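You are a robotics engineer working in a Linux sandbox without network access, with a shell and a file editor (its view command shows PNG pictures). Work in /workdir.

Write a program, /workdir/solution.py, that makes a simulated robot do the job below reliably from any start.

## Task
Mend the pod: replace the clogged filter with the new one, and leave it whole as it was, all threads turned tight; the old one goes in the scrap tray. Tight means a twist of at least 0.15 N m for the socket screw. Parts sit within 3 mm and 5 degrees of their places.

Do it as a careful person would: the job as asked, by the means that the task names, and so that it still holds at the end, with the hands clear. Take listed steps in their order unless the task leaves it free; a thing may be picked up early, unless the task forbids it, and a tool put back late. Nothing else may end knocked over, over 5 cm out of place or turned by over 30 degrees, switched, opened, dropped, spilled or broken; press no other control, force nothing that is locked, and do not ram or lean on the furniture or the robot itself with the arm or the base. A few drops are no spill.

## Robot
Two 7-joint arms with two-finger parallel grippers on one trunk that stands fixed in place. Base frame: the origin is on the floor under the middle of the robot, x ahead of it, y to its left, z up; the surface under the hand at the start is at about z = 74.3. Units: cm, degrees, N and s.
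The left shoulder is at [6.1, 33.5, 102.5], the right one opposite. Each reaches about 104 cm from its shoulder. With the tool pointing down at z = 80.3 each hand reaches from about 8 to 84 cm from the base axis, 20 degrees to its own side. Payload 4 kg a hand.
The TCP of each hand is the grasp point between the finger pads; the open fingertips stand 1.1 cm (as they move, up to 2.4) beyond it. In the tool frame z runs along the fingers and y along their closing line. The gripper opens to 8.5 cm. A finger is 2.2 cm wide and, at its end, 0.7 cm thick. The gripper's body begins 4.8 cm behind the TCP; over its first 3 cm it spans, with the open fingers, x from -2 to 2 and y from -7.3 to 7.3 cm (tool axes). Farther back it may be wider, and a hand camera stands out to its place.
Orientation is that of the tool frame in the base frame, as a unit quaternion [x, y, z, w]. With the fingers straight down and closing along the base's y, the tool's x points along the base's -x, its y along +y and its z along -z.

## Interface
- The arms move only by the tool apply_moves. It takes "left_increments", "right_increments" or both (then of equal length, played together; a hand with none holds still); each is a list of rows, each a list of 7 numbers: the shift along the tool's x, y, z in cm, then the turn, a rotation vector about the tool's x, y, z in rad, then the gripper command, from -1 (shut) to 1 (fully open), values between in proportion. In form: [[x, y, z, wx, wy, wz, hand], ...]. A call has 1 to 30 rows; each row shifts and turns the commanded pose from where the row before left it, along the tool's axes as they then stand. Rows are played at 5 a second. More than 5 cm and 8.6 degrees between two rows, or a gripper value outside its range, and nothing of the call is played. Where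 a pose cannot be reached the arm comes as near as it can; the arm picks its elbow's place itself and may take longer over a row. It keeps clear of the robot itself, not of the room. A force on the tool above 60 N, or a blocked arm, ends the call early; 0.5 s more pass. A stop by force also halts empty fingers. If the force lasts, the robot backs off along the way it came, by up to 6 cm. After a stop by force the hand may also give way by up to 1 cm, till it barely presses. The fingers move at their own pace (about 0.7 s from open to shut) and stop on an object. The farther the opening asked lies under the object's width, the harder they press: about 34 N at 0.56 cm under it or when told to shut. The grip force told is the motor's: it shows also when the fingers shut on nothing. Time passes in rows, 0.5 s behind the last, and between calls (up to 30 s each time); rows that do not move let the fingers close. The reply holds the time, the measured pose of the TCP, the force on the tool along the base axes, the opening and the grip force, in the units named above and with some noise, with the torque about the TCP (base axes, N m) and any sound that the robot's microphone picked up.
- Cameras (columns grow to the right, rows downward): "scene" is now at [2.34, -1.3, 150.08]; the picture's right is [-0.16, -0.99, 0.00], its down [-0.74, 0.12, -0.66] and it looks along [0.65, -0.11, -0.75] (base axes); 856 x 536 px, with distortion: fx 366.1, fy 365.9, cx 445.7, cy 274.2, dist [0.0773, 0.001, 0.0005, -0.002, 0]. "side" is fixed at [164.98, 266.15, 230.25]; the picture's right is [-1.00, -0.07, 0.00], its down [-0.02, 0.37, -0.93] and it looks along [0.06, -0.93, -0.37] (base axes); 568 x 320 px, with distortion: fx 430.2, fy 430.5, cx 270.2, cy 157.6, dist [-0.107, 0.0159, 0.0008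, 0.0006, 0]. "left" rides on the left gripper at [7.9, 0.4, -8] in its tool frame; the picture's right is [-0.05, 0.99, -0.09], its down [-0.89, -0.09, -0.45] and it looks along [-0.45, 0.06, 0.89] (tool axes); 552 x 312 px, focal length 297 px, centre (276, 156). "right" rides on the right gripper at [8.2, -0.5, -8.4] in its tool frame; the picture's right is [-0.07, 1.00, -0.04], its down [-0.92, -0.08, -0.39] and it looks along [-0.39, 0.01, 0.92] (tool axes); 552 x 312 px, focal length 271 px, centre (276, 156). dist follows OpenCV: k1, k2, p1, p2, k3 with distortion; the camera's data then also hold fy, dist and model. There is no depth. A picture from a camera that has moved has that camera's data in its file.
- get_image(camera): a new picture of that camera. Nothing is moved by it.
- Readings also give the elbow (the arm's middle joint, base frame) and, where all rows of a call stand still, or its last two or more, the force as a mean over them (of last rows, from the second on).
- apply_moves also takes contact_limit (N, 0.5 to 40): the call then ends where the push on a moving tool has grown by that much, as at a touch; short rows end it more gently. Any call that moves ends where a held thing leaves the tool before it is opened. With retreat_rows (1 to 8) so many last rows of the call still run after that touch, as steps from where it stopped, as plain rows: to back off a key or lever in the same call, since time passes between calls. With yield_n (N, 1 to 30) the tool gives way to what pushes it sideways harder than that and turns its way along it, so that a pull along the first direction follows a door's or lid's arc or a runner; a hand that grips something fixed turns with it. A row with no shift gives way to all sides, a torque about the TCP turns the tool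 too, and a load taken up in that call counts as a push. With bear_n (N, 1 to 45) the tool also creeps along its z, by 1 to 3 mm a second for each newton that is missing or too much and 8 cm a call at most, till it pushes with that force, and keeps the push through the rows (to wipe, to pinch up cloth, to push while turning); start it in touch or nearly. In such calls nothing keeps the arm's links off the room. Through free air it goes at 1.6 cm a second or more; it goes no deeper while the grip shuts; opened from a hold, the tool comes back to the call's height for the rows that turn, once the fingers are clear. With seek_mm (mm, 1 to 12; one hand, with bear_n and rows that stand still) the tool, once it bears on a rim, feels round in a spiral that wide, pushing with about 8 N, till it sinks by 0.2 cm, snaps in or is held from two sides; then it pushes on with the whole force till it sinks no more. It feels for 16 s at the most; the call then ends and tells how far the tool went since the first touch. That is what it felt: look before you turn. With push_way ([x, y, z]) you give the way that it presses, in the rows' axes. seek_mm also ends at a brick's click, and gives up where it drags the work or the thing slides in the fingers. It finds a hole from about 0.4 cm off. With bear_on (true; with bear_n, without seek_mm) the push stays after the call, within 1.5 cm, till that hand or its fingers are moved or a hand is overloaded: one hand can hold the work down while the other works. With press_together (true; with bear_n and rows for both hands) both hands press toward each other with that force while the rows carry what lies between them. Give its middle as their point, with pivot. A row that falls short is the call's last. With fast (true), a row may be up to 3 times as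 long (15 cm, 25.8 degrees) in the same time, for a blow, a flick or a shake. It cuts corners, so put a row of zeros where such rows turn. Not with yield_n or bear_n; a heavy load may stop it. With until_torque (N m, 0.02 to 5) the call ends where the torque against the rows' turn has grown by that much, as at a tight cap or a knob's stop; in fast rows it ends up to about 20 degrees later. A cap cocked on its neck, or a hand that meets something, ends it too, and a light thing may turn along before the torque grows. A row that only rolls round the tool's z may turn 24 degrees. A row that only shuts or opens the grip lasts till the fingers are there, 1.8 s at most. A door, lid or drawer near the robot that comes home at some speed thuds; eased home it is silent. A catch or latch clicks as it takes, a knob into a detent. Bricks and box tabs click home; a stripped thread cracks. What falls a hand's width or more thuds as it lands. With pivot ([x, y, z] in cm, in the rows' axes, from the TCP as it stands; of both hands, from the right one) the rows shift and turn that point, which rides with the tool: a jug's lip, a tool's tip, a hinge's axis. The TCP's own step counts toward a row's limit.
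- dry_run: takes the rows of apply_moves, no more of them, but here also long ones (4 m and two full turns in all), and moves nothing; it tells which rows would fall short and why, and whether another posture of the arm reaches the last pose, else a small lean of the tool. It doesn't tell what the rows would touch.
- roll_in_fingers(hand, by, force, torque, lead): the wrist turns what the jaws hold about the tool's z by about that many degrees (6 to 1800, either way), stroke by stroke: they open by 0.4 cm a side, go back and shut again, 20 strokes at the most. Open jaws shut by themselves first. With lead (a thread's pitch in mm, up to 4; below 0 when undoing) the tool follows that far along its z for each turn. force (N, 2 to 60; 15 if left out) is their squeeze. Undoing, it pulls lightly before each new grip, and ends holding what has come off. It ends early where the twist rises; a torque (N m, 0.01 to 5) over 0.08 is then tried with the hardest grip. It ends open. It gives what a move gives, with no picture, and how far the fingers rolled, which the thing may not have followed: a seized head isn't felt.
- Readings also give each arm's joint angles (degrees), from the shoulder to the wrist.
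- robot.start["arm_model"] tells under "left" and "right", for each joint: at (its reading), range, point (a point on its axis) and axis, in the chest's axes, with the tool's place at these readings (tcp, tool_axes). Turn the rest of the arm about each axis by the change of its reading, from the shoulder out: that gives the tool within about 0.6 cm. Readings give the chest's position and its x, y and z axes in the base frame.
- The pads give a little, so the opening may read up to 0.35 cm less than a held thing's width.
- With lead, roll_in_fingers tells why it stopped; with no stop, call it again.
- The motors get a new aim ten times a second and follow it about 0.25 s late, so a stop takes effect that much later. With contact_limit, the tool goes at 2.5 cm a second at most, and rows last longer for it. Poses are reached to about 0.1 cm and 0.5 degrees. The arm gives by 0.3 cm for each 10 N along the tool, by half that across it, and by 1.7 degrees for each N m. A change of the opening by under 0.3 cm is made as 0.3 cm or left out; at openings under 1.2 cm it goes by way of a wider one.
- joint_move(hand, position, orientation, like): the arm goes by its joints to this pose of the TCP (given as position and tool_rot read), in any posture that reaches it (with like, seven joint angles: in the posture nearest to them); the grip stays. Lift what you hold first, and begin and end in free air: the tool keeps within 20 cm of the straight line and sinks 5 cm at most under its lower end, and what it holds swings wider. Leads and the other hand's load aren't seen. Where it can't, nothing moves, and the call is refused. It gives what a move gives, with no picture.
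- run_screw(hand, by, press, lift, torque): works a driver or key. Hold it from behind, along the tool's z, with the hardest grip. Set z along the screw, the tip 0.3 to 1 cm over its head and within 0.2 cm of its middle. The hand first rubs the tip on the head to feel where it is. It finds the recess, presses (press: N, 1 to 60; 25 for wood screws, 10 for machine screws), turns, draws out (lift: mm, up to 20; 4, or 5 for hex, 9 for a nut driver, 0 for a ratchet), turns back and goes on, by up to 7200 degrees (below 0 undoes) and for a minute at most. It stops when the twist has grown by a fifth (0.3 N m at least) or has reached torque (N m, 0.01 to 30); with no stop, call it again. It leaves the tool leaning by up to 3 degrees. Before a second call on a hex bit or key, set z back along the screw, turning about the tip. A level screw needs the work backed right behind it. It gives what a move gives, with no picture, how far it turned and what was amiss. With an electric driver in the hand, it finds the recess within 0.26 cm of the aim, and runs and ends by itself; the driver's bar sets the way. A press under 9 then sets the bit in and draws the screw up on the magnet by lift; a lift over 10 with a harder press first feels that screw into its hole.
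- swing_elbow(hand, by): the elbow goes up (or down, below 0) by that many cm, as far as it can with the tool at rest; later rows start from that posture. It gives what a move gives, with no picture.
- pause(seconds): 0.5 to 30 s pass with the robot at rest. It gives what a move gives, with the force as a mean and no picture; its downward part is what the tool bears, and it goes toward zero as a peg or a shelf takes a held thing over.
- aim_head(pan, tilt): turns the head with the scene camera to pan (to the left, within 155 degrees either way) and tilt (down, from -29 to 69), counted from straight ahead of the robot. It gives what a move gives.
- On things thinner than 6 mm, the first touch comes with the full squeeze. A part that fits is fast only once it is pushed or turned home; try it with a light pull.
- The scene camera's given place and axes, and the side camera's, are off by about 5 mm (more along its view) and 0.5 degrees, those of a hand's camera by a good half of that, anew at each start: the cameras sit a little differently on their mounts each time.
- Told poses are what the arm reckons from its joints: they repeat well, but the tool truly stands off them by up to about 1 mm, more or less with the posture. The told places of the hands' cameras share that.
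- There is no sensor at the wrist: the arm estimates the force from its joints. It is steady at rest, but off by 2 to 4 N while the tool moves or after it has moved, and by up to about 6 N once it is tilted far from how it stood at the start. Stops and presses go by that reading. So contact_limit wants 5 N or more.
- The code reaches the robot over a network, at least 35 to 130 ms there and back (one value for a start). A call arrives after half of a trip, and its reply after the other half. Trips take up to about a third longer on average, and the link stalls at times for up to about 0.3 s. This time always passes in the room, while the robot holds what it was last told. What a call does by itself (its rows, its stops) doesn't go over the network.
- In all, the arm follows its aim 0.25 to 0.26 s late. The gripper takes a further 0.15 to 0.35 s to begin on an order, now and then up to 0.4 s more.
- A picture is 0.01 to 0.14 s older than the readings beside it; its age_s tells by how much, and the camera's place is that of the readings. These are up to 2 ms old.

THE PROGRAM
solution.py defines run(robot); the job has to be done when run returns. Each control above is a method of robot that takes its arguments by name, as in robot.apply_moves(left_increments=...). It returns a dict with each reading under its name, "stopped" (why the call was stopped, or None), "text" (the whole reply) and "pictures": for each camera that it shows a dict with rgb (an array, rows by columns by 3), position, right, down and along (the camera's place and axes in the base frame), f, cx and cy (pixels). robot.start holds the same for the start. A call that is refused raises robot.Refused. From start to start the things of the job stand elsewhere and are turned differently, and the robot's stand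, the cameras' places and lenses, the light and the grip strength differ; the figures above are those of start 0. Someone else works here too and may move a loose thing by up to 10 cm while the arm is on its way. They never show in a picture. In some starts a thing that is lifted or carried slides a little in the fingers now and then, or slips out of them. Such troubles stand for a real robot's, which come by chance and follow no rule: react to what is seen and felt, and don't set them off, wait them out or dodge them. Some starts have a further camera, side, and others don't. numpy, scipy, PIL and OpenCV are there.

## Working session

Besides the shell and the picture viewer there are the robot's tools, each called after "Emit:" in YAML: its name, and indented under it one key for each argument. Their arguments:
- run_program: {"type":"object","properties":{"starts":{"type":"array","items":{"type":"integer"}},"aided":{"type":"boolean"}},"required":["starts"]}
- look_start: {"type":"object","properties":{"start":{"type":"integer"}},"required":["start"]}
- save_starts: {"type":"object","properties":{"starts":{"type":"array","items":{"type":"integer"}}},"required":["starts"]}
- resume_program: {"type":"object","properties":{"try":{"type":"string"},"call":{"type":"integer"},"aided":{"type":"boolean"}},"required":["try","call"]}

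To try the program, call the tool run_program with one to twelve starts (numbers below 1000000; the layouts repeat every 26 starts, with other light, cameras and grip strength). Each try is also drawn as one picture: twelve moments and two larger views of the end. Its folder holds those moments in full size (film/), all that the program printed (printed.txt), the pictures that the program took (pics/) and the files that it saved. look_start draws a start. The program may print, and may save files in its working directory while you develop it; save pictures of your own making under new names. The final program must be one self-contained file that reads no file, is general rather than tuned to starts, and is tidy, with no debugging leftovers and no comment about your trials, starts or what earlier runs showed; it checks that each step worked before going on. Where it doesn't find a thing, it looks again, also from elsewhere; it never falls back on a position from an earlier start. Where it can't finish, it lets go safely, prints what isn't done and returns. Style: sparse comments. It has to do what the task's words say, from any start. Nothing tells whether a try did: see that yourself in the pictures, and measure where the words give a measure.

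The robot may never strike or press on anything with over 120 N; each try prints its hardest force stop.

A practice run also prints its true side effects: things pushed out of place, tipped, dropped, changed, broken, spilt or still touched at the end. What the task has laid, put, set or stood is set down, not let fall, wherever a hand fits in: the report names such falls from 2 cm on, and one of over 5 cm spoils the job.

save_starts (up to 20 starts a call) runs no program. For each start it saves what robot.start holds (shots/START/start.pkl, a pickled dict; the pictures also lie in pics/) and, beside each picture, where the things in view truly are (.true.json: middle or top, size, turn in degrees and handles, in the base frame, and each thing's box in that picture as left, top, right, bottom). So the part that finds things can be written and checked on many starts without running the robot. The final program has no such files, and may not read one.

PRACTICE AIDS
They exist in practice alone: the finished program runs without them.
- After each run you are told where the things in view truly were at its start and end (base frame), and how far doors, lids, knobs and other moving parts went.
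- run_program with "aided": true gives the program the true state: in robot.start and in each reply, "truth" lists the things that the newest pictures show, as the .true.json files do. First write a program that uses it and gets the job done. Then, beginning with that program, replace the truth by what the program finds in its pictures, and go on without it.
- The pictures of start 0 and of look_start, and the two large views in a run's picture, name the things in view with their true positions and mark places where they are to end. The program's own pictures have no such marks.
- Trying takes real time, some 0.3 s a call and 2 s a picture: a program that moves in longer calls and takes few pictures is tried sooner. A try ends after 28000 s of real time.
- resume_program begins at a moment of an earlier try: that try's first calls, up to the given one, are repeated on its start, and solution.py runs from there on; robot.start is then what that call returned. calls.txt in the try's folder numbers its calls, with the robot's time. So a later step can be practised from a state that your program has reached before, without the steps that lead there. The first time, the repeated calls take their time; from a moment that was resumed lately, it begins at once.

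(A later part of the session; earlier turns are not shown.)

View /workdir/pics/a.png

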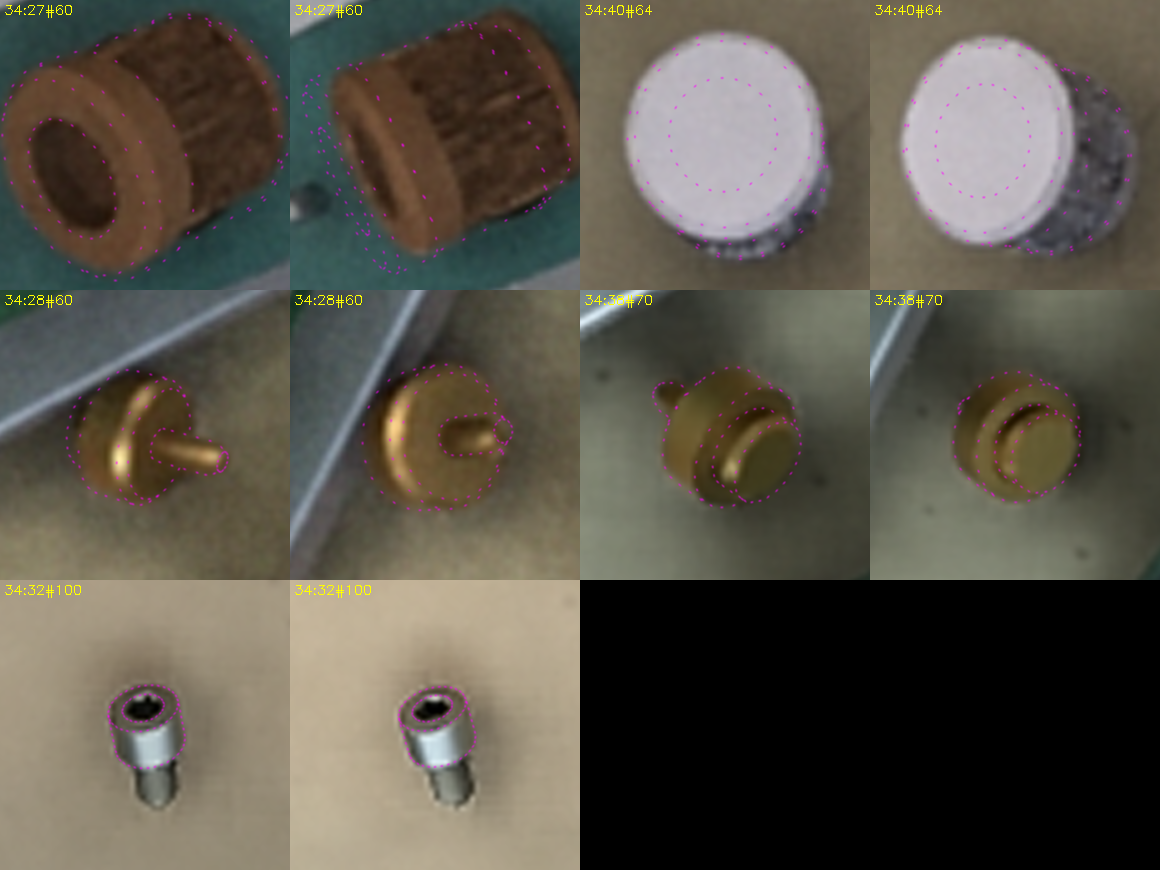

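```bash
cd /workdir && cat src/a_geometry.py src/b_vision.py src/c_things.py
```

```text
"""Replaces the clogged filter of the vacuum pod. Lengths in cm, angles in degrees; poses are 4 x 4 matrices."""
from collections import namedtuple
from contextlib import suppress
from copy import copy
from functools import cache
from itertools import chain, product

import cv2
import numpy as np
from scipy.spatial import ConvexHull
from scipy.spatial.transform import Rotation

X, Y, Z = np.eye(3)


# ---------------------------------------------------------------- geometry

def shift(x=0.0, y=0.0, z=0.0):
    pose = np.eye(4)
    pose[:3, 3] = x, y, z
    return pose


def turn(vector):
    pose = np.eye(4)
    pose[:3, :3] = cv2.Rodrigues(np.radians(np.asarray(vector, float)))[0]
    return pose


def turn_of(pose):
    return np.degrees(Rotation.from_matrix(pose[:3, :3]).as_rotvec())


def turn_about(point, vector):
    return shift(*point) @ turn(vector) @ shift(*-np.asarray(point))


def upright(point, yaw=0.0):
    return shift(*point) @ turn(Z * yaw)


def nudge(step):
    return shift(*step[:3]) @ turn(step[3:])


def step_of(pose):
    return np.r_[pose[:3, 3], turn_of(pose)]


def carry(pose, points):
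    return np.asarray(points) @ pose[:3, :3].T + pose[:3, 3]


def place_of(pose):
    return pose[:3, 3].copy()


def yaw_of(pose):
    return np.degrees(np.arctan2(-pose[0, 1], pose[1, 1]))


def tilt_of(pose):
    return np.degrees(np.arccos(np.clip(pose[2, 2], -1, 1)))


def wrap(angle, period=360.0):
    return (angle + period / 2) % period - period / 2


inv, norm = np.linalg.inv, np.linalg.norm
from a_geometry import *
# ---------------------------------------------------------------- shapes and their edges in pictures

def block(half_x, half_y, low, high):
    return np.array(list(product((-half_x, half_x), (-half_y, half_y), (low, high))), float)


def circle(diameter, z, y=0.0, sides=24):
    angles = np.arange(sides) * 2 * np.pi / sides
    radius = diameter / 2 / np.cos(np.pi / sides)
    return np.c_[radius * np.cos(angles), y + radius * np.sin(angles), np.full(sides, z)]


def drum(diameter, low, high, y=0.0, sides=24):
    return np.r_[circle(diameter, low, y, sides), circle(diameter, high, y, sides)]


def grid(half, step):
    ticks = np.arange(-round(half / step), round(half / step) + 1) * step
    return np.array([(x, y, 0.0) for x in ticks for y in ticks])


class Shape:
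    """Convex solids, and outlines on their upward faces, as points along their edges. Bulk only takes up room."""

    def __init__(self, solids, outlines=(), spacing=0.5, bulk=()):
        self.solids = [*solids, *bulk]
        self.corners = np.concatenate(self.solids)
        self.middle = (solids[0].min(0) + solids[0].max(0)) / 2
        self.core = self.middle + 0.75 * (solids[0] - self.middle)
        self.size = norm(np.ptp(self.corners, axis=0))
        hulls = [ConvexHull(corners) for corners in self.solids]
        self.planes = [np.unique(hull.equations.round(6), axis=0) for hull in hulls]
        edges = [(a, b, Z, Z, True) for loop in outlines for a, b in zip(loop, np.roll(loop, 1, 0))]
        for corners, hull in zip(solids, hulls):
            for i, others in enumerate(hull.neighbors):
                for j in others[others > i]:
                    first, second = hull.equations[[i, j], :3]
                    if first @ second < 0.9999:
                        a, b = corners[np.intersect1d(hull.simplices[i], hull.simplices[j])]
                        edges.append((a, b, first, second, first @ second < 0.8))
        samples = []
        for a, b, first, second, sharp in edges:
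            count = int(np.ceil(norm(b - a) / spacing))
            samples += [np.r_[a + (b - a) * (k + 0.5) / count, (b - a) / norm(b - a), first, second, sharp]
                        for k in range(count)]
        samples = np.array(samples)
        self.points, self.ways = samples[:, :3], samples[:, 3:6]
        self.faces, self.sharp = samples[:, 6:12].reshape(-1, 2, 3), samples[:, 12] > 0

    def distance(self, points, most=5.0):
        """About how far the nearest of the points is from the shape; negative inside."""
        near = points[((points > self.corners.min(0) - most) & (points < self.corners.max(0) + most)).all(1)]
        return min((near @ planes[:, :3].T + planes[:, 3]).max(1).min(initial=most) for planes in self.planes)

    def hides(self, points, eye):
        hidden = np.zeros(len(points), bool)
        for planes in self.planes:
            depth = points @ planes[:, :3].T + planes[:, 3] + 0.01
            slope = (eye - points) @ planes[:, :3].T + 1e-12
            crossing = -depth / slope
            enter = np.where(slope < 0, crossing, 0).max(1, initial=0)
            hidden |= enter < np.where(slope > 0, crossing, 1).min(1, initial=1)
        return hidden

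    def edges_from(self, eye):
        facing = np.einsum("ijk,ik->ij", self.faces, eye - self.points) > 0
        chosen = np.flatnonzero(np.where(self.sharp, facing.any(1), facing[:, 0] != facing[:, 1]))
        return chosen[~self.hides(self.points[chosen], eye)]


def gap(shape, pose, obstacles):
    """The room between a shape and the nearest of the (shape, pose) obstacles, up to 5 cm."""
    room = 5.0
    for other, other_pose in obstacles:
        relative = inv(other_pose) @ pose
        apart = other.distance(carry(relative, np.r_[shape.points, shape.corners]))
        if apart < 5:
            room = min(room, apart, shape.distance(carry(inv(relative), np.r_[other.points, other.corners])))
    return room


def moved(shape, first, second):
    return norm(carry(first - second, shape.core), axis=1).max()


def sample(image, pixels):
    flat = pixels.clip(-99, 9999).reshape(len(pixels), -1, 2).astype(np.float32)
    return cv2.remap(image, flat, None, cv2.INTER_LINEAR).reshape(*pixels.shape[:-1], -1)


class View:
    """A picture, its camera's pose, and the (shape, pose) screens that may stand in the way."""

    def __init__(self, picture):
        self.rgb = picture["rgb"]  #DEV
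        self.image = cv2.GaussianBlur(picture["rgb"].astype(np.float32), (0, 0), 0.7)
        self.size = np.array(self.image.shape[1::-1])
        self.camera = shift(*picture["position"])
        axes = np.c_[picture["right"], picture["down"], picture["along"]]
        self.camera[:3, :3] = Rotation.from_matrix(axes).as_matrix()
        self.focal = np.array([picture["f"], picture.get("fy") or picture["f"]])
        self.centre = np.array([picture["cx"], picture["cy"]]) - 0.5
        self.lens = picture.get("dist")
        self.hands, self.screens, self.grains = [], [], {}

    def project(self, points, camera=None):
        local = carry(inv(self.camera if camera is None else camera), points)
        depth = np.maximum(local[..., 2], 0.5)
        x, y = local[..., 0] / depth, local[..., 1] / depth
        if self.lens is not None:
            k1, k2, p1, p2, k3 = self.lens[:5]
            r2 = np.minimum(x * x + y * y, 3)
            gain = 1 + r2 * (k1 + r2 * (k2 + r2 * k3))
            x, y = (x * gain + 2 * p1 * x * y + p2 * (r2 + 2 * x * x),
                    y * gain + 2 * p2 * x * y + p1 * (r2 + 2 * y * y))
        return np.stack([x, y], -1) * self.focal + self.centre

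    def on_level(self, pixels, z):
        flat = (np.asarray(pixels, float).reshape(-1, 2) - self.centre) / self.focal
        if self.lens is not None:
            flat = cv2.undistortPoints(flat[:, None], np.eye(3), np.asarray(self.lens, float))[:, 0]
        rays = np.c_[flat, np.ones(len(flat))] @ self.camera[:3, :3].T
        return place_of(self.camera) + rays * (z - self.camera[2, 3]) / np.minimum(rays[:, 2:], -0.01)

    def scale(self, pose):
        """Pixels to the centimetre at that place."""
        return self.focal[0] / max(carry(inv(self.camera), place_of(pose))[2], 5)

    def sees(self, points):
        pixels = self.project(points)
        free = ((pixels > 3) & (pixels < self.size - 4)).all(-1)
        for shape, pose in self.screens:
            back = inv(pose)
            free[free] = ~shape.hides(carry(back, points[free]), carry(back, place_of(self.camera)))
        return free

    def silhouette(self, corners):
        outline = cv2.convexHull(self.project(corners).clip(-9999, 9999).round().astype(np.int32))
        return cv2.fillConvexPoly(np.zeros(self.size[::-1], np.uint8), outline, 1)

    def edges(self, shape, pose):
        """The shape's visible edge points, their pixels and normals, and their share of those facing the camera."""
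        facing = shape.edges_from(carry(inv(pose), place_of(self.camera)))
        chosen = facing[self.sees(carry(pose, shape.points[facing]))]
        points = shape.points[chosen]
        pixels = self.project(carry(pose, points))
        along = self.project(carry(pose, points + 0.01 * shape.ways[chosen])) - pixels
        normals = along[:, ::-1] * [1, -1] / (norm(along, axis=1, keepdims=True) + 1e-12)
        return points, pixels, normals, len(chosen) / max(len(facing), 1)

    def grain(self, blur):
        """Edge direction at each pixel as a doubled angle; its length is near 1 on a clear edge."""
        if blur not in self.grains:
            if blur:
                self.grains[blur] = cv2.GaussianBlur(self.grain(0), (0, 0), blur)
            else:
                log = np.log(self.image + 25)
                gx, gy = cv2.Scharr(log, -1, 1, 0) / 32, cv2.Scharr(log, -1, 0, 1) / 32
                xx, xy, yy = (gx * gx).sum(2), (gx * gy).sum(2), (gy * gy).sum(2)
                self.grains[0] = np.dstack([xx - yy, 2 * xy]) / (xx + yy + 0.05 ** 2)[..., None]
        return self.grains[blur]

    def scores(self, shape, pose, offsets, blur=0, most=200000):
        """How well the edges match (0 to 1) for the pose shifted by each of the offsets."""
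        points, _, normals, share = self.edges(shape, pose)
        if len(points) < 12:
            return np.zeros(len(offsets))
        every = min(len(points) * len(offsets) // most, len(points) // 60) + 1
        across, down = normals[::every].T
        grain = sample(self.grain(round(blur)), self.project(carry(pose, points[::every]) + offsets[:, None]))
        return (grain * np.c_[across ** 2 - down ** 2, 2 * across * down]).sum(2).mean(1) * min(1.0, share / 0.4)

    def slide(self, shape, pose, offsets, blur=0):
        """The best score among the pose's shifted copies, and that copy."""
        scores = self.scores(shape, pose, offsets, blur)
        return scores.max(), shift(*offsets[scores.argmax()] * scores.any()) @ pose

    def match(self, shape, pose):
        return self.scores(shape, pose, np.zeros((1, 3)))[0]

    def nearest_edges(self, pixels, normals, reach):
        """Offset along each normal to the likeliest edge, and how clear that edge is."""
        steps = np.arange(-np.ceil(reach) - 1, np.ceil(reach) + 1.1, 0.5)
        lines = pixels[:, None] + steps[:, None] * normals[:, None]
        side = (normals[:, ::-1] * [1, -1])[:, None]
        profile = sum(sample(self.image, (lines + k * side).clip(0, self.size - 1)) for k in (-1, 0, 1)) / 3
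        slope = norm(profile[:, 2:] - profile[:, :-2], axis=2)
        before, here, after = slope[:, :-2], slope[:, 1:-1], slope[:, 2:]
        contrast = here / (profile[:, 2:-2].mean(2) + 25)
        clear = np.where((here >= before) & (here > after), contrast ** 2 / (contrast ** 2 + 0.07 ** 2), 0)
        best = np.arange(len(pixels)), np.argmax(clear * np.exp(-(steps[2:-2] / reach) ** 2), 1)
        peak = (before - after)[best] / np.minimum((before - 2 * here + after)[best], -1e-6)
        return steps[2:-2][best[1]] + 0.25 * peak.clip(-1, 1), clear[best]

    def hues(self, table):
        """Redness, blueness and brightness of each pixel, as logarithms and relative to the table top."""
        spots = self.on_level(list(product(range(5, self.size[0], 12), range(5, self.size[1], 12))), table)
        spots = spots[self.sees(spots) & within_reach(spots)]
        red, green, blue = np.log(self.image + 12).transpose(2, 0, 1)
        hues = np.dstack([red - green, blue - green, green])
        return hues - np.median(sample(hues, self.project(spots)) if len(spots) else hues.reshape(-1, 3), 0)


def within_reach(points):
    return (points[..., 0] > 38) & (abs(points[..., 1]) < 72) & (norm(points[..., :2] * [1, 0.8], axis=-1) < 105)


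def fit(views, shape, pose, freedom, frame=None, reach=6):
    """Moves the pose until the shape's edges lie on those that the pictures show within reach pixels.

    freedom holds the expected errors along and about the axes of frame, by default a level one at the pose.
    """
    frame = shift(*place_of(pose)) if frame is None else frame
    pose = inv(frame) @ pose
    ways = np.diag(freedom)[np.flatnonzero(freedom)]
    state = np.zeros(len(ways))
    for reach in np.geomspace(max(reach, 2), 1.5, 4 + int(2 * np.log(max(reach, 2)))):
        now = frame @ nudge(state @ ways) @ pose
        nearby = [frame @ nudge(state @ ways + 1e-3 * way) @ pose for way in ways]
        rows = []
        for view in views:
            points, pixels, normals, _ = view.edges(shape, now)
            if len(points):
                slopes = [((view.project(carry(near, points)) - pixels) * normals).sum(1) * 1e3 for near in nearby]
                rows.append(np.array([*view.nearest_edges(pixels, normals, reach), *slopes]))
        if not rows:
            break
        rows = np.concatenate(rows, 1)
        offsets, clear, slopes = rows[0], rows[1], rows[2:]
        step = np.zeros(len(ways))
        for _ in range(4):
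            weighted = slopes * clear / (1 + ((step @ slopes - offsets) / (0.5 * reach)) ** 2) ** 2
            step = np.linalg.solve(weighted @ slopes.T + np.eye(len(ways)), weighted @ offsets - state)
        state += step
    return frame @ nudge(state @ ways) @ pose
from b_vision import *
# ---------------------------------------------------------------- the gripper and the things of the job

SCREW_Y, SHANK, SCREW_TOP, SOCKET, LEAD, THREAD = 6.32, 1.3, 2.1, 0.5, 0.125, 0.5  # THREAD is the engaged length
FILTER_SEAT, PLATE_SEAT, VALVE_SEAT, FLANGE, POD_TOP = 4.6, 6.2, 7.1, 0.8, 9.45
RACK_HOLES, KEY_FLOOR, SCREW_FLOOR, RACK_TOP, TRAY_FLOOR = (4.5, -1.0, -5.0), 0.6, 4.1, 5.0, 0.4
WIDE = 8.5


def tips(width):
    """How far the fingertips stand beyond the TCP at this opening."""
    return np.sqrt(5.7 ** 2 - (width / 2 - 0.55) ** 2) - 3.25


def mirrored(points):
    return np.array([(side * x, y, z) for x, y, z in points for side in (-1, 1)])


@cache
def gripper(width):
    tip, inner = tips(width), width / 2
    pad = mirrored((1.12, y, tip - back) for back, thickness in ((0, 0.8), (1, 1.3), (3.7, 1.8))
                   for y in (inner, inner + thickness))
    links = mirrored((2, y, z) for z, thickness in ((tip - 3.7, 1.8), (tip - 4.5, 3.2), (-4.8, 5.2 - inner / 2))
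                     for y in (inner, inner + thickness))
    body = [block(2, 7.3, -7.8, -4.8), block(4, 4.6, -31, -7.8), block(3.5, 3, -12.5, -7.5) + 7.5 * X]
    return Shape([part * [1, side, 1] for part in (pad, links) for side in (-1, 1)] + body, spacing=0.8)


@cache
def fingers(width):
    return Shape(gripper(width).solids[:4], spacing=5)


PAD_OUTLINE = (1.093, -2.662), (1.093, 0.652), (0.964, 0.953), (0.663, 1.082)
OPEN_PADS = Shape([mirrored((x, side * y, z) for x, z in PAD_OUTLINE for y in layer)
                   for layer in ((4.287, 4.439), (4.439, 4.957)) for side in (-1, 1)], spacing=0.2)

FOOT = block(4.15, 12.95, 0, 1.95)
CLOSED_POD = Shape([block(2.585, 7.61, 1.95, 7.0), block(2.555, 4.76, 7.0, POD_TOP), FOOT])
BODY = Shape([block(2.59, 7.61, 1.95, PLATE_SEAT), FOOT] + [drum(0.58, PLATE_SEAT, 7.35, y, 12) for y in (-3.41, 3.41)],
             [circle(d, PLATE_SEAT, y, 16) for d in (1.3, 0.77) for y in (-SCREW_Y, SCREW_Y)])
PLATE = Shape([block(2.585, 7.61, 0, FLANGE), block(2.555, 4.76, FLANGE, 3.25)], spacing=0.4)
SCREW = Shape([drum(1.3, SHANK, SCREW_TOP, sides=16)], [circle(0.77, SCREW_TOP, sides=12)], 0.14,
              bulk=[drum(0.8, 0, SHANK, sides=8)])
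FILTER = Shape([np.r_[drum(3.0, 2.28, 2.86), circle(2.72, 3.0)], drum(2.9, 0.55, 2.28),
                np.r_[circle(2.4, 0), circle(3.0, 0.55)]], [circle(1.66, 3.0)], 0.4)
VALVE = Shape([np.r_[drum(2.29, 0.55, 1.37), circle(2.0, 1.51)], drum(1.5, 0, 0.55, sides=12),
               np.r_[drum(0.58, 1.51, 2.55, sides=12), circle(0.35, 2.8, sides=12)]], spacing=0.32)
HANDLE_SECTION = [(a * y, b * z) for y, z in ((1.1, 0.71), (0.71, 1.1)) for a in (-1, 1) for b in (-1, 1)]
KEY = Shape([mirrored((x, k * y, 10.3 + k * z) for x, k in ((3.42, 1), (3.81, 0.65)) for y, z in HANDLE_SECTION),
             drum(0.66, 0, 9.2, sides=12)], spacing=0.3)
RACK = Shape([block(2.5, 7.0, 0, RACK_TOP)], [circle(0.82, RACK_TOP, y, 12) for y in RACK_HOLES])

Grip = namedtuple("Grip", "pose width opening squeeze")


def downward(yaw=0.0, pitch=0.0):
    return turn(Z * yaw) @ turn(Y * -pitch) @ turn(X * 180)


def pinches(frame, depth, width, yaws, pitches, corners=(0.0,), squeeze=None):
    """Grips on the frame's origin, this far behind the fingertips and, when pitched, nearer a corner of the pads."""
    slants = {(side * pitch, side * corner * min(pitch / 25, 1)) for pitch, corner, side in product(pitches, corners, (-1, 1))}
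    return [Grip(frame @ downward(yaw, pitch) @ shift(x=corner, z=depth - tips(width)),
                 width, min(width + 1.6, WIDE), width - 0.55 if squeeze is None else squeeze)
            for yaw in yaws for pitch, corner in sorted(slants)]


def tipped(tilt, spin=0.0):
    """The attitude of a thing whose top leans toward the robot."""
    return turn(Y * -tilt) @ turn(Z * spin)


class Thing:
    """A part with its colour test, the ways to hold it and to lay it down, and where it is (None while not known)."""

    def __init__(self, name, shape, tint, grips=(), lying=(), is_round=False):
        self.name, self.shape, self.tint, self.grips, self.is_round = name, shape, tint, grips, is_round
        self.rests = [np.eye(4)] + [shift(z=-carry(pose, shape.corners)[:, 2].min()) @ pose for pose in lying]
        self.pose = self.last_seen = self.berth = None
        self.seats = []

    def spins(self, pose):
        return self.is_round and abs(pose[2, 2]) > 0.9

    def turned(self, places):
        return [place @ turn(Z * spin) for place in places for spin in (AROUND if self.is_round else [0])]

    def lose(self):
        if self.pose is not None:
            self.last_seen, self.pose = self.pose, None

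    def found_at(self, pose):
        """Of the poses that look alike, takes the one with y level if the thing is round, or else the least turned."""
        was = np.eye(4) if self.last_seen is None else self.last_seen
        if self.is_round:
            self.pose = pose @ turn(Z * np.degrees(np.arctan2(pose[2, 1], pose[2, 0] + 1e-9)))
        else:
            self.pose = min(pose, pose @ turn(Z * 180), key=lambda twin: norm(turn_of(inv(was) @ twin)))


def is_green(red, blue, light):
    return red < -0.3


def is_grey_green(red, blue, light):
    return (red < -0.16) & (red > -0.45) & (light < 0.1)


def is_red(red, blue, light):
    return (red > 0.35) & (blue > -0.3)


def is_white(red, blue, light):
    return (blue - red > 0.09) & (red > -0.24) & (light > -0.8)


def is_yellow(red, blue, light):
    return blue < -0.2


def is_brown(red, blue, light):
    return (red - blue > 0.12) & (red > 0.04) & (red < 0.45)


def is_steel(red, blue, light):
    return (blue - red > 0.07) & (red > -0.35)


def is_table(red, blue, light):
    return (abs(red) < 0.08) & (blue < 0.08) & (blue > -0.25) & (light > -0.5)


AROUND, ACROSS, LEANS = range(0, 360, 30), (90, -90), (0, 12, 24, 36)
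FILTER_GRIPS = (pinches(shift(z=2.5), 0.6, 3.0, AROUND, LEANS, [0.5])
                + pinches(shift(z=1.6), 0.6, 3.0, AROUND, range(45, 181, 15))
                + pinches(shift(z=1.5) @ turn(Y * 90), 0.4, 3.0, ACROSS, LEANS))
VALVE_GRIPS = (pinches(shift(z=1.35), 0.6, 2.3, AROUND, LEANS, [0.5])
               + pinches(shift(z=1.1), 0.5, 2.3, AROUND, range(48, 170, 14), [-0.5, 0, 0.5]))
SCREW_GRIPS = (pinches(shift(z=1.7), 0.42, 1.3, AROUND, range(0, 60, 8), [0, 0.25, 0.45, 0.65])
               + pinches(shift(z=1.7), 0.4, 1.3, (0, 180), range(30, 130, 12), [-0.7, 0, 0.7])
               + pinches(shift(z=0.5), 0.5, 0.8, AROUND, (144, 156, 168, 180))
               + pinches(shift(z=1.05) @ turn(Y * 78), 0.3, 2.15, ACROSS, LEANS, [0.8]))
PLATE_GRIPS = pinches(shift(z=2.0), 1.3, 5.2, ACROSS, LEANS)
DRIVING_GRIPS = pinches(shift(z=10.3), 2.1, 2.2, (0, 180), LEANS + (44,), squeeze=0.0)
KEY_GRIPS = DRIVING_GRIPS + pinches(shift(z=10.3), 0.3, 7.6, ACROSS, range(11, 140, 15), squeeze=0.0)
for way in (-1, 1):
    PLATE_GRIPS += pinches(shift(2.4 * way, 0, 1.63) @ turn(Y * 90 * way), 1.3, 3.25, ACROSS, LEANS)
    for end in (-2.2, 2.2):
        KEY_GRIPS += pinches(shift(end, 0, 10.3) @ turn(X * 90 * way), 0.5, 2.2, (0, 180), LEANS, [0.3], squeeze=0.0)
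```

```bash
cd /workdir && cat src/d_arm.py src/e_bench.py
```

```text
from c_things import *
# ---------------------------------------------------------------- the arms

class Mishap(Exception):
    """A step did not work and may be tried again."""


class Resistance(Mishap):
    """The hand met something on a slow move."""


class Fast(Mishap):
    """A thing could not be lifted."""


class Stuck(Exception):
    """The job cannot go on."""


HOME, STRAIGHT = (-30, 5, 0, 88, 0, 87, 0), (0, 2, 0, 90, 0, 88, 0)
FLIP = turn(X * 180)


def sunflower(count, pitch=0.06):
    """Level offsets that cover a growing disc evenly, beginning in its middle."""
    k = np.arange(count)
    return pitch * np.sqrt(k)[:, None] * np.c_[np.cos(2.4 * k), np.sin(2.4 * k), 0 * k]


class Link:
    """The robot and its latest readings."""

    def __init__(self, robot):
        self.robot, self.reply = robot, robot.start

    def call(self, control, **arguments):
        self.reply = getattr(self.robot, control)(**arguments)

    def view(self, camera):
        return View(self.robot.get_image(camera=camera)["pictures"][camera])


class Arm:
    """Tracks the commanded pose (aim) of one hand, and the pose (hold) of what it holds in the tool's frame."""

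    def __init__(self, link, side):
        self.link, self.side = link, side
        self.model = link.reply["arm_model"][side]
        self.chest = np.array(link.reply["chest position"], float)
        joints = np.array(self.model["point"], float)
        shoulder = np.r_[joints[0, :2], joints[1, 2]]
        self.shoulder = self.chest + shoulder
        self.upper, self.fore = norm(joints[3] - shoulder), norm(joints[5] - joints[3])
        self.hand = norm(joints[5] - self.model["tcp"])
        self.reach = self.upper + self.fore - 1.2
        self.bias, self.mount = np.zeros(3), np.eye(4)
        self.aim, self.opening = self.pose, WIDE
        self.camera = inv(self.pose) @ View(link.reply["pictures"][side]).camera
        self.home = self.pose_at(HOME)
        self.held = self.grip = self.hold = self.seen_hold = None

    def read(self, name):
        return self.link.reply[f"{self.side}_{name}"]

    @property
    def pose(self):
        pose = shift(*(self.read("position") + self.bias))
        pose[:3, :3] = Rotation.from_quat(self.read("tool_rot")).as_matrix()
        return pose

    @property
    def width(self):
        return round(self.read("gripper_width"), 1)

    @property
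    def pads(self):
        return self.pose @ shift(z=tips(self.width) - 1.2)

    def pose_at(self, angles):
        pose = shift(*self.model["tcp"])
        pose[:3, :3] = Rotation.from_matrix(np.transpose(self.model["tool_axes"])).as_matrix()
        for i in reversed(range(7)):
            change = angles[i] - self.model["at"][i]
            pose = turn_about(self.model["point"][i], np.multiply(self.model["axis"][i], change)) @ pose
        return shift(*self.chest) @ pose

    def take_posture(self, angles):
        pose = self.pose_at(angles)
        self.link.call("joint_move", hand=self.side, position=place_of(pose).tolist(), like=list(angles),
                       orientation=Rotation.from_matrix(pose[:3, :3]).as_quat().tolist())
        self.aim = self.pose

    def unfold(self):
        """Goes to the rest posture, in which all joints are well within their ranges."""
        for detour in ([], [STRAIGHT], [(np.add(self.model["at"], STRAIGHT) / 2).tolist(), STRAIGHT]):
            try:
                for angles in detour + [HOME]:
                    self.take_posture(angles)
                return
            except self.link.robot.Refused:
                note("posture refused")  #DEV
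                continue
        self.move([self.home])

    def wrist(self, pose):
        return pose[:3, 3] - self.hand * pose[:3, 2] - self.shoulder

    def attitude(self, pose):
        """The tool's lean from straight down as a rotation vector, the arm's bearing, and the tool's twist from it."""
        x, y, z = pose[:3, 2]
        lean = np.array([y, -x, 0]) * np.degrees(np.arccos(min(1, max(-1, -z)))) / (np.hypot(x, y) + 1e-12)
        bearing = np.degrees(np.arctan2(*self.wrist(pose)[1::-1]))
        return lean, bearing, wrap(yaw_of(turn(-lean) @ pose @ FLIP) - bearing)

    def strain(self, pose):
        """How awkward the pose is for the arm with its elbow up; infinite where it is out of range."""
        wrist = self.wrist(pose)
        span = norm(wrist)
        if not 32 < span < self.reach or pose[2, 2] > -0.15:
            return np.inf
        lean, bearing, twist = self.attitude(pose)
        slope = (np.arcsin(wrist[2] / span)
                 - np.arccos((span ** 2 + self.fore ** 2 - self.upper ** 2) / (2 * span * self.fore)))
        forearm = np.r_[wrist[:2] / norm(wrist[:2]) * np.cos(slope), np.sin(slope)]
        bend = np.degrees(np.arccos(min(1, forearm @ pose[:3, 2])))
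        if abs(twist) > 150 or bend > 110:
            return np.inf
        return ((norm(lean) / 25) ** 2 + (twist / 120) ** 2 + (bearing / 50) ** 2
                + max(0, span - self.reach + 2.5) ** 2 / 4 + max(0, 25 - bend) ** 2 / 25)

    def play(self, poses, stride=4.0, swing=8.4, **options):
        """Leads the tool through the poses. Returns whether it ran without a stop."""
        rows = []
        for pose in poses:
            change = inv(self.aim) @ pose
            way, vector = place_of(change), turn_of(change)
            count = int(max(norm(way) / stride, norm(vector) / swing)) + 1
            rows += [[*(way / count @ turn(vector * k / count)[:3, :3]), *np.radians(vector / count),
                      2 * self.opening / WIDE - 1] for k in range(count)]
            self.aim = pose
        for first in range(0, len(rows), 30):
            options[f"{self.side}_increments"] = np.round(rows[first:first + 30], 7).tolist()
            self.link.call("apply_moves", **options)
            stopped = self.link.reply["stopped"] or ""
            cut_short = bool(stopped) or "out of reach" in self.link.reply["text"]
            trace(self, options)  #DEV
            if cut_short:
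                self.aim = self.pose
            if self.held:
                self.held.pose = self.pose @ self.hold
                if "left the tool" in stopped or self.width < self.grip.width - 0.45:
                    thing, self.held = self.held, None
                    thing.lose()
                    raise Mishap(f"the {thing.name} slipped out of the fingers")
            if cut_short:
                return False
        return True

    def move(self, poses, **options):
        """A move through free air, after which the reading tells something about the commanded pose."""
        whole = self.play(poses, **options)
        lag = step_of(inv(self.aim) @ self.pose)
        if not whole or norm(lag[:3]) > 0.7:
            raise Mishap(f"the {self.side} arm was stopped on its way")
        self.aim = self.aim @ nudge(lag / 2)

    def creep(self, pose, force=9):
        """A slow move that yields at a touch. A stop counts only if a light push meets something too."""
        for _ in range(4):
            if self.play([pose], stride=0.5, contact_limit=force):
                self.aim = self.aim @ nudge(step_of(inv(self.aim) @ self.pose) / 2)
                return
            before = self.pose
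            way = place_of(pose) - place_of(before)
            if norm(way) < 0.3:
                return
            self.play([shift(*way * min(1, 0.4 / norm(way))) @ before])
            if norm(place_of(self.pose) - place_of(before)) < 0.18:
                self.play([shift(*way * -0.3 / norm(way)) @ before])
                break
        raise Resistance(f"the {self.side} hand met resistance")

    def set_fingers(self, opening):
        self.opening = opening
        self.play([self.aim, self.aim])

    def feel(self, pose):
        """Lets the tool down until it bears, and lifts it again. Returns how far above the pose it bore."""
        for height in np.arange(0.5, -1.3, -0.25):
            self.play([shift(z=height) @ pose], stride=0.6)
            left = self.pose[2, 3] - pose[2, 3]
            if left - height > 0.3:
                self.play([shift(z=2.5) @ pose], stride=1)
                note("felt", left, self.read("contact_force"))  #DEV
                return left
        raise Mishap(f"the {self.side} hand did not touch the pod")

    def lower(self, goal, height, pecks=slice(1)):
        """Lets the tool down to goal in short steps from that height. Returns whether it got there.

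        Where it meets a rim it pecks around, most widely along the pads, where a held thing can have shifted.
        """
        likely = sorted(sunflower(200, 0.075), key=lambda offset: np.hypot(norm(offset), 1.5 * offset @ goal[:3, 1]))
        self.creep(shift(z=height) @ goal)
        for offset in likely[pecks]:
            self.play([shift(*offset + height * Z) @ goal])
            left = height
            while left - height < 0.3:
                height = max(height - 0.45, -0.25)
                self.play([shift(*offset + height * Z) @ goal])
                left = self.pose[2, 3] - goal[2, 3]
                if left < 0.22 and height < -0.1:
                    return True
            note("rim", left, offset)  #DEV
            height = left + 0.15
            self.play([shift(*offset + (height + 0.2) * Z) @ goal])
        return False

    def view(self):
        view = self.link.view(self.side)
        view.camera = shift(*self.bias) @ view.camera @ self.mount
        view.hands = [(fingers(self.width), self.pose)]
        return view

    def calibrate(self, views):
        """Finds how the camera sits on its bracket from the open fingers in its pictures, and corrects those views."""
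        own = [copy(view) for view in views]
        for view in own:
            view.camera, view.screens = inv(view.hands[0][1]) @ view.camera, []
        offsets = np.concatenate([grid(1.1, 0.1) + z * Z for z in np.arange(-1.2, 1.3, 0.3)]) @ own[0].camera[:3, :3].T
        _, seen = max((view.slide(OPEN_PADS, np.eye(4), offsets, 1) for view in own), key=lambda found: found[0])
        seen = fit(own, OPEN_PADS, seen, (0.5, 0.5, 0.5, 0.3, 0.3, 0.3), own[0].camera, reach=4)
        note("calibrated", step_of(inv(own[0].camera) @ inv(seen) @ own[0].camera), [v.match(OPEN_PADS, seen) for v in own])  #DEV
        if max(view.match(OPEN_PADS, seen) for view in own) < 0.4:
            raise Mishap(f"the {self.side} camera does not show the fingers")
        correction = inv(own[0].camera) @ inv(seen) @ own[0].camera
        self.mount = self.mount @ correction
        for view in views:
            view.camera = view.camera @ correction
from d_arm import *
# ---------------------------------------------------------------- what stands where

SURE = 0.42  # the edge match from which a thing counts as seen


def best_of(scored):
    return max(scored, key=lambda pair: pair[0])


def likeness(view, tinted, shape, pose):
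    """The edge match of a shape, or 0 where the picture does not have its colour."""
    core = carry(pose, shape.core)
    core = core[view.sees(core)]
    return view.match(shape, pose) * bool(len(core) and sample(tinted, view.project(core)).mean() > 0.3)


def chart(points):
    return (points[..., :2] + (0, 80)) * 5


@cache
def attitudes(is_round):
    return [turn(Z * yaw) @ tipped(tilt, spin) for tilt in range(15, 180, 15)
            for yaw in np.arange(0, 360, 15 / np.sin(np.radians(tilt))) for spin in range(0, 1 if is_round else 180, 15)]


def let_down(views, relief, shape, attitude, spots, blur):
    """The best match, and its pose, of the shape let down onto the relief with its middle over one of the spots."""
    pose = attitude @ shift(*-shape.middle)
    points = carry(pose, shape.corners[::len(shape.corners) // 40 + 1])
    points = np.r_[points, carry(pose, shape.points[::len(shape.points) // 40 + 1])]
    places = np.c_[spots[:, :2], (sample(relief, chart(spots[:, None] + points))[..., 0] - points[:, 2]).max(1)]
    centre = np.median(places, 0)
    scores = sum(view.scores(shape, shift(*centre) @ pose, places - centre, blur, 10000) for view in views)
    return scores.max(), shift(*places[scores.argmax()]) @ pose


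class Bench:
    """The table and the things on it, as far as the pictures have shown them."""

    def __init__(self):
        self.table = 74.3  # the nominal height, until the pod has been measured
        self.pod = Thing("pod", CLOSED_POD, is_green)
        self.rack = Thing("rack", RACK, is_grey_green)
        self.leaflet = Thing("leaflet", None, is_white)
        self.tray = Thing("scrap tray", None, is_red)
        self.key = Thing("hex key", KEY, is_yellow, KEY_GRIPS, [tipped(86, spin) for spin in ACROSS])
        self.key.rests[0] = shift(z=KEY_FLOOR)
        self.plate = Thing("suction plate", PLATE, is_green, PLATE_GRIPS,
                           [tipped(tilt, spin) for tilt in (42, 90) for spin in (0, 180)])
        self.valve = Thing("touch valve", VALVE, is_yellow, VALVE_GRIPS, [tipped(54), tipped(90), tipped(124)], True)
        self.old, self.new = (Thing(name, FILTER, tint, FILTER_GRIPS, [tipped(90), tipped(180)], True)
                              for name, tint in (("clogged filter", is_brown), ("new filter", is_white)))
        self.screws = [Thing("socket screw", SCREW, is_steel, SCREW_GRIPS, [tipped(78), tipped(125), tipped(180)], True)
                       for _ in range(2)]
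        self.things = [self.pod, self.rack, self.leaflet, self.tray, self.key, self.plate, self.valve, self.old, self.new,
                       *self.screws]
        self.overview = self.bare = None

    def obstacles(self, but=None):
        return [(thing.shape, thing.pose) for thing in self.things if thing.pose is not None and thing is not but]

    def covers(self, points):
        """Whether the points lie in the work area around the pod."""
        if self.pod.pose is None:
            return within_reach(points)
        return within_reach(points) & (abs(carry(inv(self.pod.pose), points)[..., :2]) < (33, 52)).all(-1)

    def room(self, shape, pose, but=None):
        return min(gap(shape, pose, self.obstacles(but)), carry(pose, shape.corners)[:, 2].min() - self.table)

    def clearing(self, thing, pose):
        """How far the thing has to rise from this pose to be free of all others."""
        return next((z for z in np.arange(0.4, 8, 0.2) if self.room(thing.shape, shift(z=z) @ pose, thing) > 0.3), 8)

    def register(self, view):
        """Shifts the view's camera so that the closed pod or the rack, whichever is under the key, shows where it is."""
        shape, pose = min((CLOSED_POD, self.pod.pose), (RACK, self.rack.pose),
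                          key=lambda base: norm(place_of(base[1] - self.key.pose)))
        view.screens = view.hands + [(KEY, self.key.pose)]
        seen = fit([view], shape, pose, (0.2, 0.2, 0.03, 0, 0, 0), view.camera, 5)
        note("reg", view.match(shape, seen), place_of(seen - pose))  #DEV
        view.camera = pose @ inv(seen) @ view.camera
        view.screens = view.hands + self.obstacles(but=self.key)

    def tinted(self, view, thing):
        view.screens = view.hands + self.obstacles(but=thing)
        return thing.tint(*view.hues(self.table).transpose(2, 0, 1)).astype(np.uint8)

    def settle(self, view, tinted, thing, pose, reach):
        """Fits a thing that rests on a level face. Returns how surely it is there, and its pose."""
        pose = fit([view], thing.shape, pose, (1, 1, 0, 0, 0, 0 if thing.spins(pose) else 8), reach=reach)
        return likeness(view, tinted, thing.shape, pose), pose

    def follow(self, view, thing):
        """Looks for the thing close to where it should be and updates its pose. Returns whether it is there."""
        tinted = self.tinted(view, thing)
        if thing is self.key and tilt_of(thing.pose) < 10:
            pose = fit([view], KEY, thing.pose, (0.01, 0.01, 0, 1, 1, 8), reach=12)
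            score = view.match(KEY, pose)
        else:
            slid = view.slide(thing.shape, thing.pose, grid(1.5, 1.5 / view.scale(thing.pose)), 1)[1]
            score, pose = best_of(self.settle(view, tinted, thing, guess, 5) for guess in (thing.pose, slid))
        note("follow", thing.name, score, step_of(inv(thing.pose) @ pose), show=(view, thing, pose))  #DEV
        if score > SURE:
            thing.pose = pose
        return score > SURE

    def blobs(self, view, tinted):
        """The patches of tinted pixels that no known thing accounts for, each as its pixels."""
        mask = cv2.medianBlur(tinted, 3)
        for shape, pose in view.screens:
            for solid in shape.solids:
                covered = view.silhouette(carry(pose, solid))
                if (covered & tinted).sum() > 0.25 * covered.sum():
                    mask &= 1 - cv2.dilate(covered, np.ones((5, 5), np.uint8))
        pixels = np.argwhere(mask)[:, ::-1]
        mask[tuple(pixels[~self.covers(view.on_level(pixels, self.table))].T[::-1])] = 0
        _, labels, measures, _ = cv2.connectedComponentsWithStats(cv2.medianBlur(mask, 3))
        largest = 1 + np.argsort(-measures[1:, cv2.CC_STAT_AREA])[:10]
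        return [np.argwhere(labels == label)[:, ::-1] for label in largest]

    def spot(self, view, thing):
        """Looks for the thing anywhere in the picture and sets its pose. Returns whether it is there."""
        tinted, shape, found = self.tinted(view, thing), thing.shape, []
        blobs = self.blobs(view, tinted)
        if thing is self.tray:
            return any(self.outline_tray(view, blob) for blob in blobs)
        for rest in thing.rests:
            level = self.table + carry(rest, shape.middle)[2]
            for blob in blobs:
                centre = view.on_level(blob.mean(0), level)[0]
                size = shape.size * view.scale(shift(*centre))
                if not 0.02 < len(blob) / size ** 2 < 1:
                    continue
                yaws = [0] if thing.spins(rest) else range(-90, 90 if tilt_of(rest) < 1 else 270, 10)
                poses = [upright(centre, yaw) @ shift(*-carry(rest, shape.middle)) @ rest for yaw in yaws]
                offsets = grid(1 + shape.size / 8, shape.size / 40)
                guesses = sorted((view.slide(shape, pose, offsets, size / 80) for pose in poses), key=lambda g: -g[0])
                found += [self.settle(view, tinted, thing, pose, 2 + size / 30) for _, pose in guesses[:3]]
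        others = self.obstacles(but=thing)
        found = [(score - 0.1 * (tilt_of(pose) > 1), pose) for score, pose in found
                 if score > SURE + 0.1 * bool(view.hands) and (thing in (self.key, self.rack) or gap(shape, pose, others) > -0.3)]
        score, pose = best_of(found + [(0, None)])
        note("spot", thing.name, sorted({round(f[0], 2) for f in found})[-3:], show=(view, thing, pose))  #DEV
        if score > SURE:
            thing.found_at(pose)
        return score > SURE

    def relief(self, but):
        """The heights of all that a thing could lie on, as a chart."""
        heights = np.full((800, 600), self.table, np.float32)
        solids = [carry(pose, solid) for shape, pose in self.obstacles(but) for solid in shape.solids]
        for corners in sorted(solids, key=lambda corners: corners[:, 2].max()):
            cv2.fillConvexPoly(heights, cv2.convexHull(chart(corners).round().astype(np.int32)), corners[:, 2].max())
        return cv2.erode(heights, np.ones((3, 3)))

    def locate(self, views, thing, point):
        """Finds the thing near a point in views from several sides, however it lies and on whatever."""
        shape, relief = thing.shape, self.relief(but=thing)
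        open_views = [copy(view) for view in views]
        masks = [self.tinted(view, thing) for view in views]
        pixels = shape.size * views[0].scale(shift(*point))
        step = max(0.14, shape.size / 35)

        def guesses(attitudes, spots, count):
            found = [let_down(open_views, relief, shape, attitude, spots, 0.5 + pixels / 70) for attitude in attitudes]
            return sorted(found, key=lambda guess: -guess[0])[:count]

        def judged(pose, freedom, odds):
            pose = fit(views, shape, pose, freedom, shift(*carry(pose, shape.middle)), 2 + pixels / 25)
            twins = [(shape, other.pose) for other in self.things if other.shape is shape and other.pose is not None]
            if self.room(shape, pose) > 0.4 and not odds or gap(shape, pose, twins) < -0.2:
                return 0.0, pose
            scores = sorted(likeness(view, mask, shape, pose) for view, mask in zip(views, masks))
            return np.average(scores[-3:], weights=(0.4, 1, 1)) + odds, pose

        spots = grid(12, step) + point
        spots[:, 2] = sample(relief, chart(spots.reshape(-1, int(len(spots) ** 0.5), 3))).ravel() + 1
        spread = np.ones((int(pixels / 3), int(pixels / 3)))
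        shown = sum(cv2.dilate(cv2.medianBlur(mask, 3), spread)[tuple(view.project(spots).clip(0, view.size - 1).astype(int).T[::-1])]
                    for view, mask in zip(views, masks))
        spots = spots[shown > 1]
        tiles = np.unique((spots - point)[:, :2] // (2.5 + shape.size / 2), axis=0, return_inverse=True)[1].ravel()
        level = [turn(Z * yaw) @ turn(turn_of(rest)) for rest in thing.rests
                 for yaw in ([0] if thing.spins(rest) else range(0, 360, 12))]
        rough = sorted((guess for tile in set(tiles) for guess in guesses(level, spots[tiles == tile], 3)),
                       key=lambda guess: -guess[0])[:15]
        starts = thing.seats + [thing.last_seen] * (thing.last_seen is not None) + [pose for _, pose in rough]
        found = [judged(pose, (1, 1, 0, 0, 0, 0 if thing.spins(pose) else 8), 0.05) for pose in starts]
        free = 1, 1, 1, 8, 8, 8
        found += [judged(pose, free, 0) for pose in starts]
        places = []
        for score, pose in sorted(found, key=lambda option: -option[0]):
            middle = carry(pose, shape.middle)
            if best_of(found)[0] < 0.7 and len(places) < 3 and all(norm(middle - place) > shape.size / 2 for place in places):
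                places.append(middle)
                askew = guesses(attitudes(thing.is_round), grid(shape.size / 4, step) + middle, 12)
                found += [judged(pose, free, 0) for _, pose in askew]
        score, pose = best_of(found + [(0, None)])
        note("locate", thing.name, len(spots), len(places), sorted({round(f[0], 2) for f in found})[-4:], views=views, bench=self, point=point, show=(views[0], thing, pose))  #DEV
        if score > SURE + 0.1:
            thing.found_at(pose)
        return thing.pose is not None

    def outline_tray(self, view, blob):
        hull = cv2.convexHull(blob.astype(np.int32))[:, 0]
        foot, rim = (view.on_level(hull, self.table + z)[:, :2].astype(np.float32) for z in (0.6, 2.9))
        area, outline = cv2.intersectConvexConvex(cv2.convexHull(foot), cv2.convexHull(rim))
        if area < 90:
            return False
        centre, sides, yaw = cv2.minAreaRect(outline)
        note("tray", centre, sides, yaw, area / np.prod(sides))  #DEV
        if min(sides) < 9 or max(sides) > 16 or area < 0.85 * np.prod(sides):
            return False
        x, y = np.array(sides) / 2
        walls = [wall * [side, side, 1] for side in (-1, 1)
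                 for wall in (block(0.15, y, 0, 3.1) + (x - 0.15) * X, block(x, 0.15, 0, 3.1) + (y - 0.15) * Y)]
        self.tray.shape, self.tray.pose = Shape([block(x, y, 0, TRAY_FLOOR)] + walls), upright((*centre, self.table), yaw)
        return True

    def survey(self, view):
        """Notes from a wide view where the table is bare and where the leaflet's board leans."""
        self.overview = view
        blobs = self.blobs(view, self.tinted(view, self.leaflet))
        self.bare = cv2.medianBlur(is_table(*view.hues(self.table).transpose(2, 0, 1)).astype(np.uint8), 5)
        feet = [(0, None)]
        for blob in blobs:
            lowest = blob[::-1][np.unique(blob[::-1, 0], return_index=True)[1]]
            spots = view.on_level(lowest, self.table)
            for yaw in np.arange(-40, 40, 0.5):
                frame = upright(place_of(self.pod.pose), yaw)
                behind, along = carry(inv(frame), spots).T[:2]
                lines = (abs(behind[:, None] - behind) < 0.4) & (behind > 5) & (behind < 30) & (abs(along) < 40)
                line = lines[lines.sum(1).argmax()]
                if line.sum() > 15 * view.scale(frame):
                    feet.append((line.sum(), (frame @ shift(behind[line].mean()), along[line].min(), along[line].max())))
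        if len(feet) > 1:
            self.leaflet.pose, *ends = best_of(feet)[1]
            self.leaflet.shape = Shape([np.array([(x, y, z) for x, z in ((0, 0), (19, 0), (17, 28)) for y in ends])])

    def free_places(self, thing, rest, near, count=8):
        """Poses on the bare table, near a point, with room for the thing and the fingers."""
        places = []
        spots = grid(60, 3) + (60, 0, self.table)
        yaws = [0] if tilt_of(rest) < 1 else [0, -40, 40]
        for spot, yaw in product(sorted(spots[self.covers(spots)], key=lambda spot: norm(spot - near) + 0.3 * spot[0]), yaws):
            pose = upright(spot, yaw_of(self.pod.pose) + yaw) @ rest
            corners = carry(pose, thing.shape.points[::5]) * (1, 1, 0) + self.table * Z
            around = self.overview.project(corners[:, None] + circle(5, 0, sides=8))
            if sample(self.bare, around).all() and gap(thing.shape, pose, self.obstacles(but=thing)) > 4.5:
                places.append(pose)
                if len(places) == count:
                    break
        return places
```

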